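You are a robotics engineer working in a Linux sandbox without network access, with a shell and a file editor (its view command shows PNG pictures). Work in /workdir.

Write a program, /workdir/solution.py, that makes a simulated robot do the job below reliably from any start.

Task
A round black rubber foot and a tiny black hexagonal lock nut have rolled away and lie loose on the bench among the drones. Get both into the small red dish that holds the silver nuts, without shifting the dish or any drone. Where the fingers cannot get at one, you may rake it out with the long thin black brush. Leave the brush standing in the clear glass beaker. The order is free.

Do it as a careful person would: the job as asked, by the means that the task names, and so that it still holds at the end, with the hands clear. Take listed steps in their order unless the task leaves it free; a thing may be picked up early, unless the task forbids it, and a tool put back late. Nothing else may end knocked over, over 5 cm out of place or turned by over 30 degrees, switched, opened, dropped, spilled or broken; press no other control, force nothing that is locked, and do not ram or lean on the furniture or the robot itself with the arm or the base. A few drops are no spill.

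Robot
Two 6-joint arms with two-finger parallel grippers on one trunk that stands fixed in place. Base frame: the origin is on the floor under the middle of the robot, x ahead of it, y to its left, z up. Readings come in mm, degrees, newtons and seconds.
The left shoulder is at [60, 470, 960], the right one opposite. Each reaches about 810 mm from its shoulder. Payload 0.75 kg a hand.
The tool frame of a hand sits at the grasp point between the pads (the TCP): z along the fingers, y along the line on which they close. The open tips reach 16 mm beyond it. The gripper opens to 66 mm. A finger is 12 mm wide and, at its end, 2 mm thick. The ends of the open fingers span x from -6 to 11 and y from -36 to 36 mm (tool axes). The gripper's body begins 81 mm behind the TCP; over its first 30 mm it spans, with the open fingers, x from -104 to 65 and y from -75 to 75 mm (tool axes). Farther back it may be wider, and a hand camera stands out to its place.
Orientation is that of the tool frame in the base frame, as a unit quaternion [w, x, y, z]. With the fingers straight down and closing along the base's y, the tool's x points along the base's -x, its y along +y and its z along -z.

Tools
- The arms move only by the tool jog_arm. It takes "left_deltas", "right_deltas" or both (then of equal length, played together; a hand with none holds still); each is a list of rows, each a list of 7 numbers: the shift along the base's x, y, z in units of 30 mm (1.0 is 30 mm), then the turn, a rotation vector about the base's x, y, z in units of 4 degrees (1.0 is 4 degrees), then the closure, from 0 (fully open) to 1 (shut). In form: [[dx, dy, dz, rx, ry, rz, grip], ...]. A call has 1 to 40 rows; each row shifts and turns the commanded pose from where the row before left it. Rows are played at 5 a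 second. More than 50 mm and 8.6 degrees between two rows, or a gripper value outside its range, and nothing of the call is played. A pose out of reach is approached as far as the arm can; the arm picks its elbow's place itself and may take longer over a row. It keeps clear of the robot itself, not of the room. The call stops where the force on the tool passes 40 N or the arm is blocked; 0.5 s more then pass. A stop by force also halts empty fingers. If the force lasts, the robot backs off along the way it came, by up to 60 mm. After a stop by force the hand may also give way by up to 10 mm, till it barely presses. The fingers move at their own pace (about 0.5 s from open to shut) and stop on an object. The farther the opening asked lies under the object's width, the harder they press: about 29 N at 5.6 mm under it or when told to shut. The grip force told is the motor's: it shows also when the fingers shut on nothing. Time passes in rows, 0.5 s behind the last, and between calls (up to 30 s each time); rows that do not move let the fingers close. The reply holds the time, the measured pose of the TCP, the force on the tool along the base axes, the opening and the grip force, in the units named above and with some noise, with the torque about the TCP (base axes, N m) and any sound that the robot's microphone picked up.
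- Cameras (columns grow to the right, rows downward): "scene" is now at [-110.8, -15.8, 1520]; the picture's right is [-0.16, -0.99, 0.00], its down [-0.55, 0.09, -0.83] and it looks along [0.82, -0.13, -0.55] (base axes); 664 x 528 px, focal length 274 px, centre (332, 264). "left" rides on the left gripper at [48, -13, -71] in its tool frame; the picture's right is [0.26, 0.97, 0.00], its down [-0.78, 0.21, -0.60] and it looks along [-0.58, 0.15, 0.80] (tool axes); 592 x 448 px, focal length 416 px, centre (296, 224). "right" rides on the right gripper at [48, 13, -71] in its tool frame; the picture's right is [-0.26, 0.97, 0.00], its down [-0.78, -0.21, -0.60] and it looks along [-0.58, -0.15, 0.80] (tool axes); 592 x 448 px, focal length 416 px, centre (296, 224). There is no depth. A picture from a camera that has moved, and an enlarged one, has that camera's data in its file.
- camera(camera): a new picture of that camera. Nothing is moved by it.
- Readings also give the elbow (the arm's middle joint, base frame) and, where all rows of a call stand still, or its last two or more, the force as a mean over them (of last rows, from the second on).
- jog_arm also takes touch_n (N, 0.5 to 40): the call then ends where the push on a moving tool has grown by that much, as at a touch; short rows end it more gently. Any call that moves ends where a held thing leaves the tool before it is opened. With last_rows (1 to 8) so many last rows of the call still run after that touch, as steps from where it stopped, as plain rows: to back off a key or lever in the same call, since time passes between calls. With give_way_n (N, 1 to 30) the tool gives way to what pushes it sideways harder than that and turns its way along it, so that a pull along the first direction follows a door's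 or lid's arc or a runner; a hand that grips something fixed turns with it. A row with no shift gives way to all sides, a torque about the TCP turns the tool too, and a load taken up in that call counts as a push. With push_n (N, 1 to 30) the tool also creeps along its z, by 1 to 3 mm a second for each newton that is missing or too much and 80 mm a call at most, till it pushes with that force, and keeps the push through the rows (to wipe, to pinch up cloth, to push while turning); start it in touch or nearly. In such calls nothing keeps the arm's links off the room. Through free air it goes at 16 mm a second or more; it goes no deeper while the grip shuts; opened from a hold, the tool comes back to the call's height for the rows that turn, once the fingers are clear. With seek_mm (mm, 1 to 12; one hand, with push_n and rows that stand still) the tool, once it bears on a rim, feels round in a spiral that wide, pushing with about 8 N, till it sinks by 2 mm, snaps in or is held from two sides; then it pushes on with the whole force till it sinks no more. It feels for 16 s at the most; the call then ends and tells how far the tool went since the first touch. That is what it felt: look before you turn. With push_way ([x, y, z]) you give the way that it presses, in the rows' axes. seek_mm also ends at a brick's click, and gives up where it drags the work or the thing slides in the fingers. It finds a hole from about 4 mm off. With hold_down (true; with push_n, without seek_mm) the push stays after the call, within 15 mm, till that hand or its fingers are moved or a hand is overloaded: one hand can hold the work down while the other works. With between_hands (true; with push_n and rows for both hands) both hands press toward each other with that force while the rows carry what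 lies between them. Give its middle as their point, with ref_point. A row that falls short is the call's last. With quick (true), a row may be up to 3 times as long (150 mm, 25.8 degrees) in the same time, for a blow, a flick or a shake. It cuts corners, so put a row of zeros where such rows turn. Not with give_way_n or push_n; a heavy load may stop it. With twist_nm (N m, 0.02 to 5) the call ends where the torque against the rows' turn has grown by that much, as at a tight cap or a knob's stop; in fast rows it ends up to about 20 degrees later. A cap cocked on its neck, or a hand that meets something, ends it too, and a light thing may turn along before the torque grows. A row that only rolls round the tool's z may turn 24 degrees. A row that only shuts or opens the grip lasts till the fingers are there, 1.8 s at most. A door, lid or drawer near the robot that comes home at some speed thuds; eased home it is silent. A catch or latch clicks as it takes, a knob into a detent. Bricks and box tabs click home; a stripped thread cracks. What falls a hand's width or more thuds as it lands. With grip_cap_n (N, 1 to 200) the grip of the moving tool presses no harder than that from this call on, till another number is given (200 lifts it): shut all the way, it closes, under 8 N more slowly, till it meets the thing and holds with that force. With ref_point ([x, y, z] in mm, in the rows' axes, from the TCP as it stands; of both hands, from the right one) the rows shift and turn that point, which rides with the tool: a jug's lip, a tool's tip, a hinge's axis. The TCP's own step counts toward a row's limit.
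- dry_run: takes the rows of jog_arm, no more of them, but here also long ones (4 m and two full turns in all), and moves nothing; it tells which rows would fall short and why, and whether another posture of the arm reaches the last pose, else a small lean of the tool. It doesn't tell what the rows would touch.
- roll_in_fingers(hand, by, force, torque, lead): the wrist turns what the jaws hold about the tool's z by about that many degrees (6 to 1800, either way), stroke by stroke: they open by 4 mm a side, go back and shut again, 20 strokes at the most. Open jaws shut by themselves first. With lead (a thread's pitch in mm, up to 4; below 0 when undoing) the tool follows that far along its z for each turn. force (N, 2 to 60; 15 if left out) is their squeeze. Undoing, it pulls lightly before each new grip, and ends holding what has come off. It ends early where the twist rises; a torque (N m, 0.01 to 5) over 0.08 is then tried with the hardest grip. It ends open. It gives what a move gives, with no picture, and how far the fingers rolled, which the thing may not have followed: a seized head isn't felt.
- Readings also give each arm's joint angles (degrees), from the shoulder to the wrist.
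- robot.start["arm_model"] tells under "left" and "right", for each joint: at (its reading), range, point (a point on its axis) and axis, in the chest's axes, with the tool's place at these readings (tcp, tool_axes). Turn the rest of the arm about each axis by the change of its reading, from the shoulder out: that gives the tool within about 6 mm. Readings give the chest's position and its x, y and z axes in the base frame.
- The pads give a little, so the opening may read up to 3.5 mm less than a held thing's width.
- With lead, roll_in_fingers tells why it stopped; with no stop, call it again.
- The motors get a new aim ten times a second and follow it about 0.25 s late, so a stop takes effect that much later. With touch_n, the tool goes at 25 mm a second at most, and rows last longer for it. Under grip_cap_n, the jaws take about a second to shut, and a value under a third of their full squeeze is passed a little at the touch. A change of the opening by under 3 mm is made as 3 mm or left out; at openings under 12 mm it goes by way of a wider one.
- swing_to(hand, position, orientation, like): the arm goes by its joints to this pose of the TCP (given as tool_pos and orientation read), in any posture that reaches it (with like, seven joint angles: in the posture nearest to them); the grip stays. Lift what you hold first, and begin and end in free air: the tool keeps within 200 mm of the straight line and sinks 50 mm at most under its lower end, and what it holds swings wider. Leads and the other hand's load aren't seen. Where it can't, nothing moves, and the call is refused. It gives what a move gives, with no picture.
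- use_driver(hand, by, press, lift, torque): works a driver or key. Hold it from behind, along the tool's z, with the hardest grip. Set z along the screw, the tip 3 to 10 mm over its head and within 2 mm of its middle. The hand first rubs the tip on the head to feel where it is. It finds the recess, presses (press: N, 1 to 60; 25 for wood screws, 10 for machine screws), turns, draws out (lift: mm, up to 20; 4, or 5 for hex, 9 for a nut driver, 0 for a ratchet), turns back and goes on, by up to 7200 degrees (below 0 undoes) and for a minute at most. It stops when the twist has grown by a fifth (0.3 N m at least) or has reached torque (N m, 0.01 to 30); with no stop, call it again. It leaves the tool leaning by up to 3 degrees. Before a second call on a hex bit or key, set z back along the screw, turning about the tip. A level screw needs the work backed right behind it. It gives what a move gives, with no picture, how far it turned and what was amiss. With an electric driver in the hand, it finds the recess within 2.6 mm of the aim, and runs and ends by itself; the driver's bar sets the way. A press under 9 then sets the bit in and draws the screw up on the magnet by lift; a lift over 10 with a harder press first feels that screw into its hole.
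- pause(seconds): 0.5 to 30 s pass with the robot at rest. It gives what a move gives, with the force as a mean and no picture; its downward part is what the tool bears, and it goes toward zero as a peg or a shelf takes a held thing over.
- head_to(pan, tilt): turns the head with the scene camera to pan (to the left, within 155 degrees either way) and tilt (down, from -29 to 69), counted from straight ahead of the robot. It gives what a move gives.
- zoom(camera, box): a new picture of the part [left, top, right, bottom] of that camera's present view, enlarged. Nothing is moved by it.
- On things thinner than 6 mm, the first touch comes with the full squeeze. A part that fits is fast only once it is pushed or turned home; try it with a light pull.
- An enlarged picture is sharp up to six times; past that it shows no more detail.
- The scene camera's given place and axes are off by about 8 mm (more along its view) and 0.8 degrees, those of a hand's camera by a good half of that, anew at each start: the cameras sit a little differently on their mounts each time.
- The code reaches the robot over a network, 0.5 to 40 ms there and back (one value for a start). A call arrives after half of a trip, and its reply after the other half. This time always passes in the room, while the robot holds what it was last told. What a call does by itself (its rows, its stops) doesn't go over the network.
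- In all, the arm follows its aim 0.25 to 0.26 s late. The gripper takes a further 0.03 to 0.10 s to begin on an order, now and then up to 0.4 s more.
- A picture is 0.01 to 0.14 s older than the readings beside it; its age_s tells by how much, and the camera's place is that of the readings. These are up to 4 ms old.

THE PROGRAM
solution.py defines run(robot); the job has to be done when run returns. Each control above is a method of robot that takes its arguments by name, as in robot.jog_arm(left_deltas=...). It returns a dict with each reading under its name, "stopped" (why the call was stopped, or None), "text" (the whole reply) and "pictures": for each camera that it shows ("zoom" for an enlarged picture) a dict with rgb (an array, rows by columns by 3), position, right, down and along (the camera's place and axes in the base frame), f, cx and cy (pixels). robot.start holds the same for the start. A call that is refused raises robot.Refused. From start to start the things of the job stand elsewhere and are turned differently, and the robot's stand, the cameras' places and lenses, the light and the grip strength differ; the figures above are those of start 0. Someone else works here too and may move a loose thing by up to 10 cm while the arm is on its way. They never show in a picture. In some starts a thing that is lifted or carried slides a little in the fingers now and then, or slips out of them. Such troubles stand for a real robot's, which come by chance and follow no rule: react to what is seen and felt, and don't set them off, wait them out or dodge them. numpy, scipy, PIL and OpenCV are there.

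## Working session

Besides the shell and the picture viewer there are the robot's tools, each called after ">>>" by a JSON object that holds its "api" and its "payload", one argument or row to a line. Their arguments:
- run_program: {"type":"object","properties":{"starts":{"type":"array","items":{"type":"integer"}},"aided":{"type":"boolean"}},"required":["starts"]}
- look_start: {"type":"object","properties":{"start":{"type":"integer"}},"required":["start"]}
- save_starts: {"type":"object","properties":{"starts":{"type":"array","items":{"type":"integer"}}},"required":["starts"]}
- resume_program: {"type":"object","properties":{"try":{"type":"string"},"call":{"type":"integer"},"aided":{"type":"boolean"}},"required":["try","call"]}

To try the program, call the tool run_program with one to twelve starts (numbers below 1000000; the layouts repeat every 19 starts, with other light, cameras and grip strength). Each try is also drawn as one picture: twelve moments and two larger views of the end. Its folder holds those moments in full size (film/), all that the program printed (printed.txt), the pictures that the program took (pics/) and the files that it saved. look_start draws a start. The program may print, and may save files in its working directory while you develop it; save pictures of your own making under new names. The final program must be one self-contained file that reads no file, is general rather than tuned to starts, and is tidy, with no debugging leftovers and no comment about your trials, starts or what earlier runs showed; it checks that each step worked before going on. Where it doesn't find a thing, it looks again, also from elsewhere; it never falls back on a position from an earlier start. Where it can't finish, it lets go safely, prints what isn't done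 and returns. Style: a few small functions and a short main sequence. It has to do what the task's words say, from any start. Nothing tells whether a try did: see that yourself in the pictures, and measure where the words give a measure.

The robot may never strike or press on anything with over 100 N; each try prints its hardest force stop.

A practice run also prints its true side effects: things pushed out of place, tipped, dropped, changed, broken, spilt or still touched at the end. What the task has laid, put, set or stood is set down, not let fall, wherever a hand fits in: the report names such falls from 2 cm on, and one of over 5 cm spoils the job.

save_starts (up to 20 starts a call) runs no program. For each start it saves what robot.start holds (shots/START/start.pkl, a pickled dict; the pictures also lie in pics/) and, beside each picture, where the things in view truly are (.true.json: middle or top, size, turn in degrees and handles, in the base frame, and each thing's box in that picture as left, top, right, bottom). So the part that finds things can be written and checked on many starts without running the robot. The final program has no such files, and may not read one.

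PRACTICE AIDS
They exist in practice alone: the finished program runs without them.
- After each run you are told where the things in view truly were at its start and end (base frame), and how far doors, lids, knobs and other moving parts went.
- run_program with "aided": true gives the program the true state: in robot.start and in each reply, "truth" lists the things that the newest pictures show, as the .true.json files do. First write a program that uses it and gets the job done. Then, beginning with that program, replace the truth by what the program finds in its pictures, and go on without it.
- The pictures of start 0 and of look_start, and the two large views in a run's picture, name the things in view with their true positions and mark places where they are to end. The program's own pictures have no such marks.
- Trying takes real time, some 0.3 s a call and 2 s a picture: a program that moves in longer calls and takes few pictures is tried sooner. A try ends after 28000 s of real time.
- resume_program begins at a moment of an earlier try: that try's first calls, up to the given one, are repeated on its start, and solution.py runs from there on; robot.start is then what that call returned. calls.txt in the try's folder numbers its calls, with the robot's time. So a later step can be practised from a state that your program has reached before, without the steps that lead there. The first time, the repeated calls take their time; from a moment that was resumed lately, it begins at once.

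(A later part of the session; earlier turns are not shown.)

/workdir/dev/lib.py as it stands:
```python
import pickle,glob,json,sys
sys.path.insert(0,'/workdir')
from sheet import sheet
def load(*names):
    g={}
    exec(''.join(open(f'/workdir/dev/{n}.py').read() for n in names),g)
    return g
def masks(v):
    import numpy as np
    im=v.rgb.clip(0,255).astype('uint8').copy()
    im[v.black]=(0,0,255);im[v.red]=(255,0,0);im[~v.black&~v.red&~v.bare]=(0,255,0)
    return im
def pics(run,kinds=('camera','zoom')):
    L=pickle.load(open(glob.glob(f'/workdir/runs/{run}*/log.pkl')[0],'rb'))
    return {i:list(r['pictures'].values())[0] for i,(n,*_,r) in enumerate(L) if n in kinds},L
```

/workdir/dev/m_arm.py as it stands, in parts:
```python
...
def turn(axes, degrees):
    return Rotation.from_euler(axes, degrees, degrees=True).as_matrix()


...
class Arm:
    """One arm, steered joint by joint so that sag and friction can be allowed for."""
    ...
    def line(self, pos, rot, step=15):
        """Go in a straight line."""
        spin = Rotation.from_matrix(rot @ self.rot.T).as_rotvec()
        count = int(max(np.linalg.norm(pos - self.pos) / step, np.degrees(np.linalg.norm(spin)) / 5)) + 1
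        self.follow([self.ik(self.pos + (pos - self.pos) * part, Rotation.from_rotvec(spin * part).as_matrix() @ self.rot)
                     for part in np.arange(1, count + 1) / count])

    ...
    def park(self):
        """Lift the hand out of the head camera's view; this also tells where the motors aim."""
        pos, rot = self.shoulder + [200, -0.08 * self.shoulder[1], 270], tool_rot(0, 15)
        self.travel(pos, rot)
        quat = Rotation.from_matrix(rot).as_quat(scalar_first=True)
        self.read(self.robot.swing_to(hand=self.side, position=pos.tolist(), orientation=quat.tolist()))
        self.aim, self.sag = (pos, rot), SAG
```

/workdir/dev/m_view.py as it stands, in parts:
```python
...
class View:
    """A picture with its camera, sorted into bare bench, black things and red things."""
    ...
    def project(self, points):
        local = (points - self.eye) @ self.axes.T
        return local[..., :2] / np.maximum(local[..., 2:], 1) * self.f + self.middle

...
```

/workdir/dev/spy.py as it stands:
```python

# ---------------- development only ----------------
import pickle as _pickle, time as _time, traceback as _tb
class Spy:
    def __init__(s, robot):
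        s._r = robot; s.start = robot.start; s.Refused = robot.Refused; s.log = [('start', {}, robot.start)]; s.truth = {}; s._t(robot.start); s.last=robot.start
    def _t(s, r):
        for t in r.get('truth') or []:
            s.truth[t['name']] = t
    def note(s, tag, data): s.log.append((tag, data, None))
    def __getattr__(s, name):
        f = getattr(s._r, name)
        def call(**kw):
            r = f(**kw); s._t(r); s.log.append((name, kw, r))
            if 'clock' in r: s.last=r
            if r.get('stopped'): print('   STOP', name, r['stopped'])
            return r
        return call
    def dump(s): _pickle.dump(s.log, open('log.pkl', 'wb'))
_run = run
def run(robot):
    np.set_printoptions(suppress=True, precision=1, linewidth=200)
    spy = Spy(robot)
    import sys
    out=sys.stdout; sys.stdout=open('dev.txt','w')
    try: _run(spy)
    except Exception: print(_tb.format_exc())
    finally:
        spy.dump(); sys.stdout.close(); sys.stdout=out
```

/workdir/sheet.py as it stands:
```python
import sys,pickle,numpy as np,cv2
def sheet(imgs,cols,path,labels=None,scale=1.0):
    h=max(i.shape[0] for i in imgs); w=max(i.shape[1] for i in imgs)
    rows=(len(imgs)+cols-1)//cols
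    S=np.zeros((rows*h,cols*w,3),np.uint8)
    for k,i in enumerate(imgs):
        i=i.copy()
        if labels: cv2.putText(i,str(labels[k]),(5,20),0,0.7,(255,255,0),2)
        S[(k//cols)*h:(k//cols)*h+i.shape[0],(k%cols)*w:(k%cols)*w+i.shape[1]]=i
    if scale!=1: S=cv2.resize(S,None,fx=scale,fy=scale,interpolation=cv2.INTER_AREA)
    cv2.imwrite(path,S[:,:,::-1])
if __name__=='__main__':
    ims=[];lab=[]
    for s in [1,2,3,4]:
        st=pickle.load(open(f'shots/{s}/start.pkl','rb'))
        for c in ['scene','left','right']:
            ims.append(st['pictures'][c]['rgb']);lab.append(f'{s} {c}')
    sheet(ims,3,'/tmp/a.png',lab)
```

View /tmp/a.png

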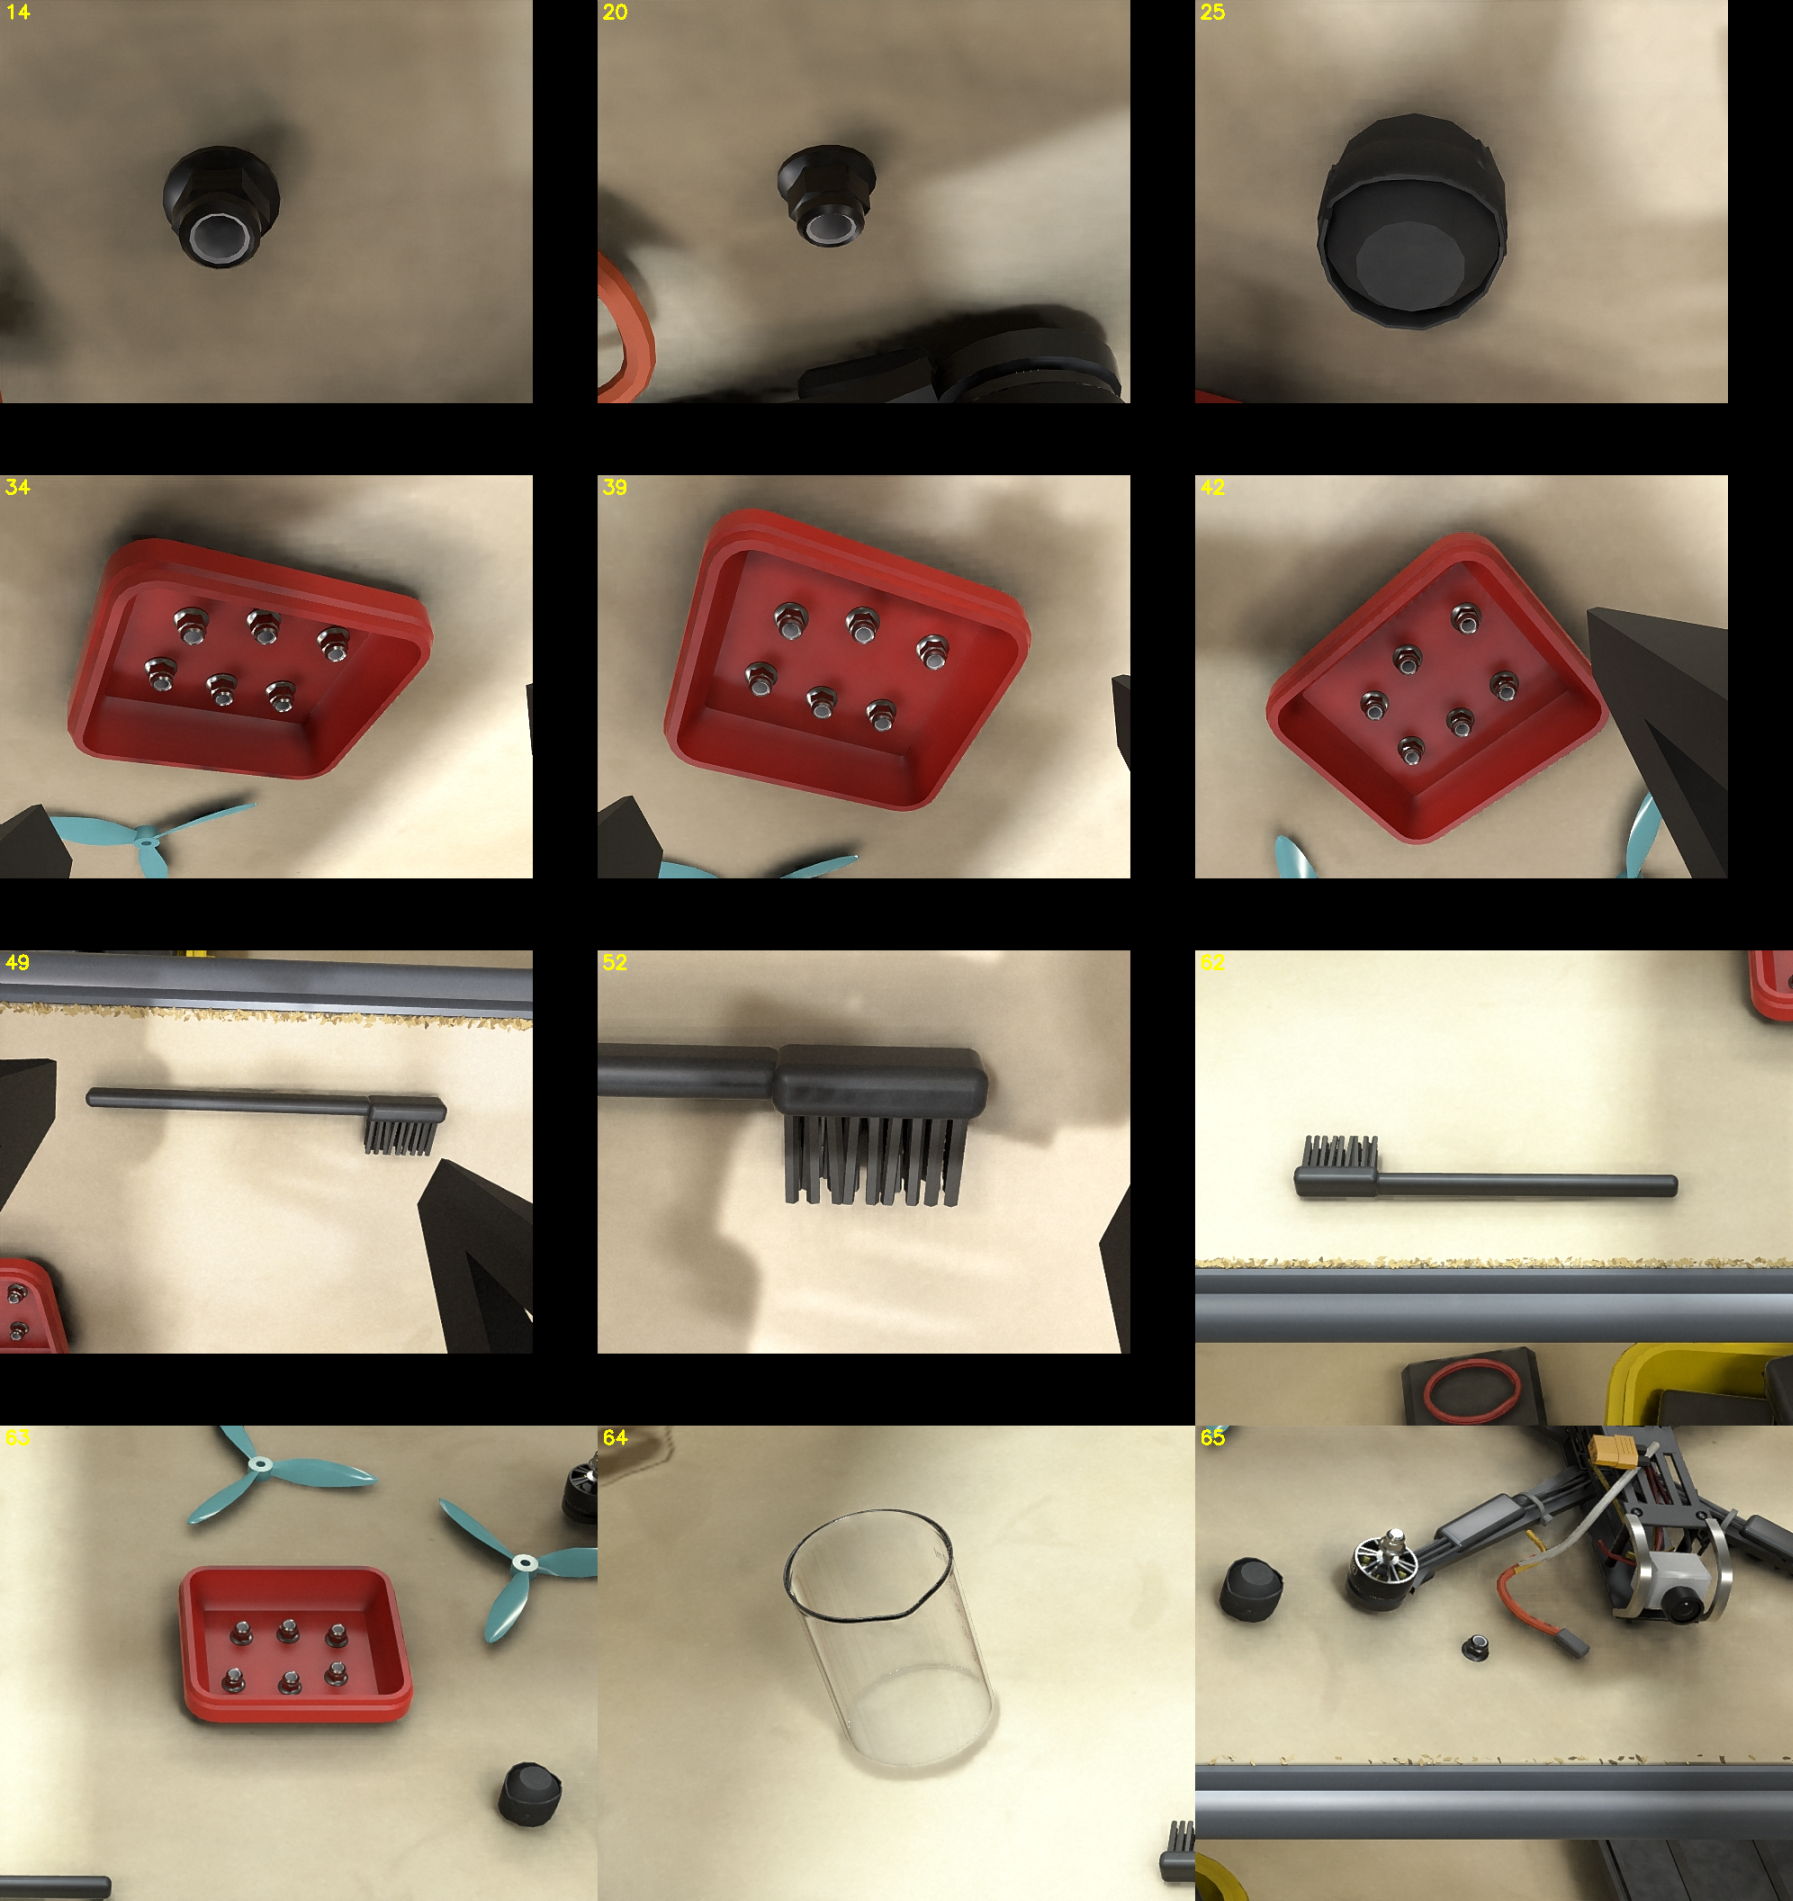

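```bash
cd /workdir; cat > /tmp/v1.py <<'E'
import sys;sys.path.insert(0,'dev')
from lib import *
import numpy as np
import json
for t in json.load(open('shots/2/pics/000_scene.true.json'))['things']: print(t)
P,L=pics('005')
T={}
for e in L:
    if e[2]:
        for t in e[2].get('truth') or []: T[t['name']]=t
print(list(T))
for s in range(19):
    T={}
    for ss in (s,s+19):
      for c in ('scene','left','right'):
        for t in json.load(open(f'shots/{ss}/pics/000_{c}.true.json'))['things']: T.setdefault(t['name'],t)
    g=lambda n:np.array(T[n]['centre'][:2]).round() if n in T else np.array([np.nan]*2)
    print(s,'brush',g('flux brush'),'beaker',g('lab beaker'),'rel',g('lab beaker')-g('flux brush'),'dish',g('nut dish'),'rel',g('nut dish')-g('flux brush'),'foot',g('rubber foot'),'nut',g('lock nut'))
E
python /tmp/v1.py; cat runs/005_start2/printed.txt | head -30
```

```text
{'name': 'rubber foot', 'centre': [389.0, -117.0, 911.0], 'size': [25.0, 25.0, 23.0], 'yaw': -82.0, 'tilt': 0, 'foot_top_z': [900.0, 923.0], 'box': [373, 316, 384, 328]}
{'name': 'nut dish', 'centre': [480.0, -120.0, 911.0], 'size': [102.0, 92.0, 22.0], 'yaw': -90.0, 'tilt': 0, 'foot_top_z': [900.0, 922.0], 'box': [355, 280, 399, 310]}
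{'name': 'lock nut', 'centre': [360.0, -313.0, 904.0], 'size': [11.0, 10.0, 8.0], 'yaw': -70.0, 'tilt': 0, 'foot_top_z': [900.0, 908.0]}
{'name': 'flux brush', 'centre': [347.0, 52.0, 906.0], 'size': [164.0, 14.0, 26.0], 'yaw': -90.0, 'tilt': 90, 'foot_top_z': [898.0, 914.0], 'handles': [[338.0, 25.0, 906.0]], 'box': [270, 332, 343, 344]}
{'name': 'lab beaker', 'centre': [434.0, 258.0, 947.0], 'size': [75.0, 71.0, 95.0], 'yaw': 36.0, 'tilt': 0, 'foot_top_z': [900.0, 995.0], 'box': [202, 274, 240, 322]}
{'name': 'propeller nut', 'centre': [391.0, -275.0, 938.0], 'size': [11.0, 10.0, 8.0], 'yaw': -90.0, 'tilt': 0, 'foot_top_z': [934.0, 941.0]}
{'name': 'long-range drone motor', 'centre': [391.0, -275.0, 920.0], 'moves': 'turns', 'axis': [0.0, 0.0, 1.0], 'pivot': [391.0, -275.0, 910.0], 'now': 0.0, 'shut_open': [0.0, 360.0], 'box': [439, 312, 452, 325]}
{'name': 'spare nut', 'centre': [468.0, -141.0, 906.0], 'size': [11.0, 10.0, 8.0], 'yaw': -84.0, 'tilt': 0, 'foot_top_z': [902.0, 910.0]}
{'name': 'spare nut', 'centre': [461.0, -118.0, 906.0], 'size': [11.0, 10.0, 8.0], 'yaw': -67.0, 'tilt': 0, 'foot_top_z': [902.0, 910.0]}
{'name': 'spare nut', 'centre': [463.0, -92.0, 906.0], 'size': [11.0, 10.0, 8.0], 'yaw': -71.0, 'tilt': 0, 'foot_top_z': [902.0, 910.0]}
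{'name': 'spare nut', 'centre': [494.0, -144.0, 906.0], 'size': [11.0, 10.0, 8.0], 'yaw': -55.0, 'tilt': 0, 'foot_top_z': [902.0, 910.0]}
{'name': 'spare nut', 'centre': [497.0, -121.0, 906.0], 'size': [11.0, 10.0, 8.0], 'yaw': -41.0, 'tilt': 0, 'foot_top_z': [902.0, 910.0]}
{'name': 'spare nut', 'centre': [496.0, -98.0, 906.0], 'size': [11.0, 10.0, 8.0], 'yaw': -75.0, 'tilt': 0, 'foot_top_z': [902.0, 910.0]}
{'name': 'propeller', 'centre': [532.0, -241.0, 904.0], 'size': [98.0, 110.0, 8.0], 'yaw': 157.0, 'tilt': 0, 'foot_top_z': [900.0, 908.0], 'box': [402, 267, 441, 294]}
{'name': 'long-range drone', 'centre': [485.0, -405.0, 945.0], 'size': [279.0, 269.0, 89.0], 'yaw': -94.0, 'tilt': 0, 'foot_top_z': [900.0, 989.0], 'box': [425, 242, 560, 337]}
{'name': 'propeller nut', 'centre': [590.0, -286.0, 938.0], 'size': [11.0, 10.0, 8.0], 'yaw': -90.0, 'tilt': 0, 'foot_top_z': [934.0, 941.0]}
['rubber foot', 'nut dish', 'lock nut', 'flux brush', 'lab beaker', 'propeller nut', 'long-range drone motor', 'spare nut', 'propeller', 'long-range drone', 'screw-on propeller', 'cargo drone motor', 'cargo drone', 'cargo drone tracking ball', 'box clasp', '16 V power supply', '9 V power supply', '20 V power supply', 'training drone motor', 'scout drone motor']
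0 brush [397. 102.] beaker [582. 111.] rel [185.   9.] dish [513. -24.] rel [ 116. -126.] foot [ 480. -165.] nut [ 410. -263.]
1 brush [397.  52.] beaker [624. 220.] rel [227. 168.] dish [494. -38.] rel [ 97. -90.] foot [ 453. -201.] nut [ 410. -313.]
2 brush [347.  52.] beaker [434. 258.] rel [ 87. 206.] dish [ 480. -120.] rel [ 133. -172.] foot [ 389. -117.] nut [ 360. -313.]
3 brush [347. 152.] beaker [434. 396.] rel [ 87. 244.] dish [449.  69.] rel [102. -83.] foot [320.   4.] nut [nan nan]
4 brush [347.  52.] beaker [544. 247.] rel [197. 195.] dish [449. -89.] rel [ 102. -141.] foot [ 360. -198.] nut [ 360. -313.]
5 brush [397. 152.] beaker [604. 274.] rel [207. 122.] dish [494.  27.] rel [  97. -125.] foot [383. -51.] nut [ 410. -213.]
6 brush [347. 102.] beaker [517. 209.] rel [170. 107.] dish [436.  61.] rel [ 89. -41.] foot [481. -56.] nut [ 360. -263.]
7 brush [397.  52.] beaker [606. 271.] rel [209. 219.] dish [516. -59.] rel [ 119. -111.] foot [ 377. -143.] nut [ 410. -313.]
8 brush [397. 102.] beaker [480. 129.] rel [83. 27.] dish [506.  -3.] rel [ 109. -105.] foot [ 462. -156.] nut [ 410. -263.]
9 brush [397. 102.] beaker [578. 279.] rel [181. 177.] dish [505.   6.] rel [108. -96.] foot [ 402. -163.] nut [ 410. -263.]
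10 brush [397. 102.] beaker [549. 254.] rel [152. 152.] dish [519.  -6.] rel [ 122. -108.] foot [411. -87.] nut [ 410. -263.]
11 brush [447.  52.] beaker [614. 229.] rel [167. 177.] dish [558. -79.] rel [ 111. -131.] foot [ 487. -222.] nut [ 460. -313.]
12 brush [347.  52.] beaker [442. 179.] rel [ 95. 127.] dish [444. -12.] rel [ 97. -64.] foot [ 335. -207.] nut [ 360. -313.]
13 brush [347. 152.] beaker [512. 404.] rel [165. 252.] dish [460.  38.] rel [ 113. -114.] foot [ 326. -104.] nut [nan nan]
14 brush [347.  52.] beaker [419. 290.] rel [ 72. 238.] dish [462. -17.] rel [115. -69.] foot [ 375. -159.] nut [ 360. -313.]
15 brush [347. 102.] beaker [556. 158.] rel [209.  56.] dish [480. -70.] rel [ 133. -172.] foot [372. -36.] nut [ 360. -263.]
16 brush [347. 152.] beaker [419. 135.] rel [ 72. -17.] dish [480. -20.] rel [ 133. -172.] foot [404.  45.] nut [ 360. -213.]
17 brush [347. 102.] beaker [398. 318.] rel [ 51. 216.] dish [447.  22.] rel [100. -80.] foot [324. -52.] nut [ 360. -263.]
18 brush [297. 202.] beaker [418. 295.] rel [121.  93.] dish [390.  81.] rel [  93. -121.] foot [363. -22.] nut [nan nan]
```

```bash
cd /workdir; cat > dev/x3.py <<'E'

def run(robot):
    L,R=Arm(robot,'left'),Arm(robot,'right')
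    for a in (L,R):
        a.line(a.pos+[-30,0,50],a.rot@turn('Y',-8),30); a.park()
    robot.head_to(pan=0,tilt=47)
    v=View(robot.camera(camera='scene')['pictures']['scene'])
    for y in (-280,0,290):
        uv=v.project(np.array([[x,y+d,z] for x,z in((250,900),(680,960)) for d in(-185,185)],float))
        box=np.r_[uv.min(0).clip(0),np.minimum(uv.max(0),v.size)]
        robot.zoom(camera='scene',box=box.round().astype(int).tolist())
    for n in ('nut dish',):
        uv=v.project(np.array(robot.truth[n]['centre']));robot.zoom(camera='scene',box=[int(uv[0]-55),int(uv[1]-44),int(uv[0]+56),int(uv[1]+44)])
E
cat dev/m_arm.py dev/m_view.py dev/x3.py dev/spy.py > solution.py
```

```text
(no output)
```

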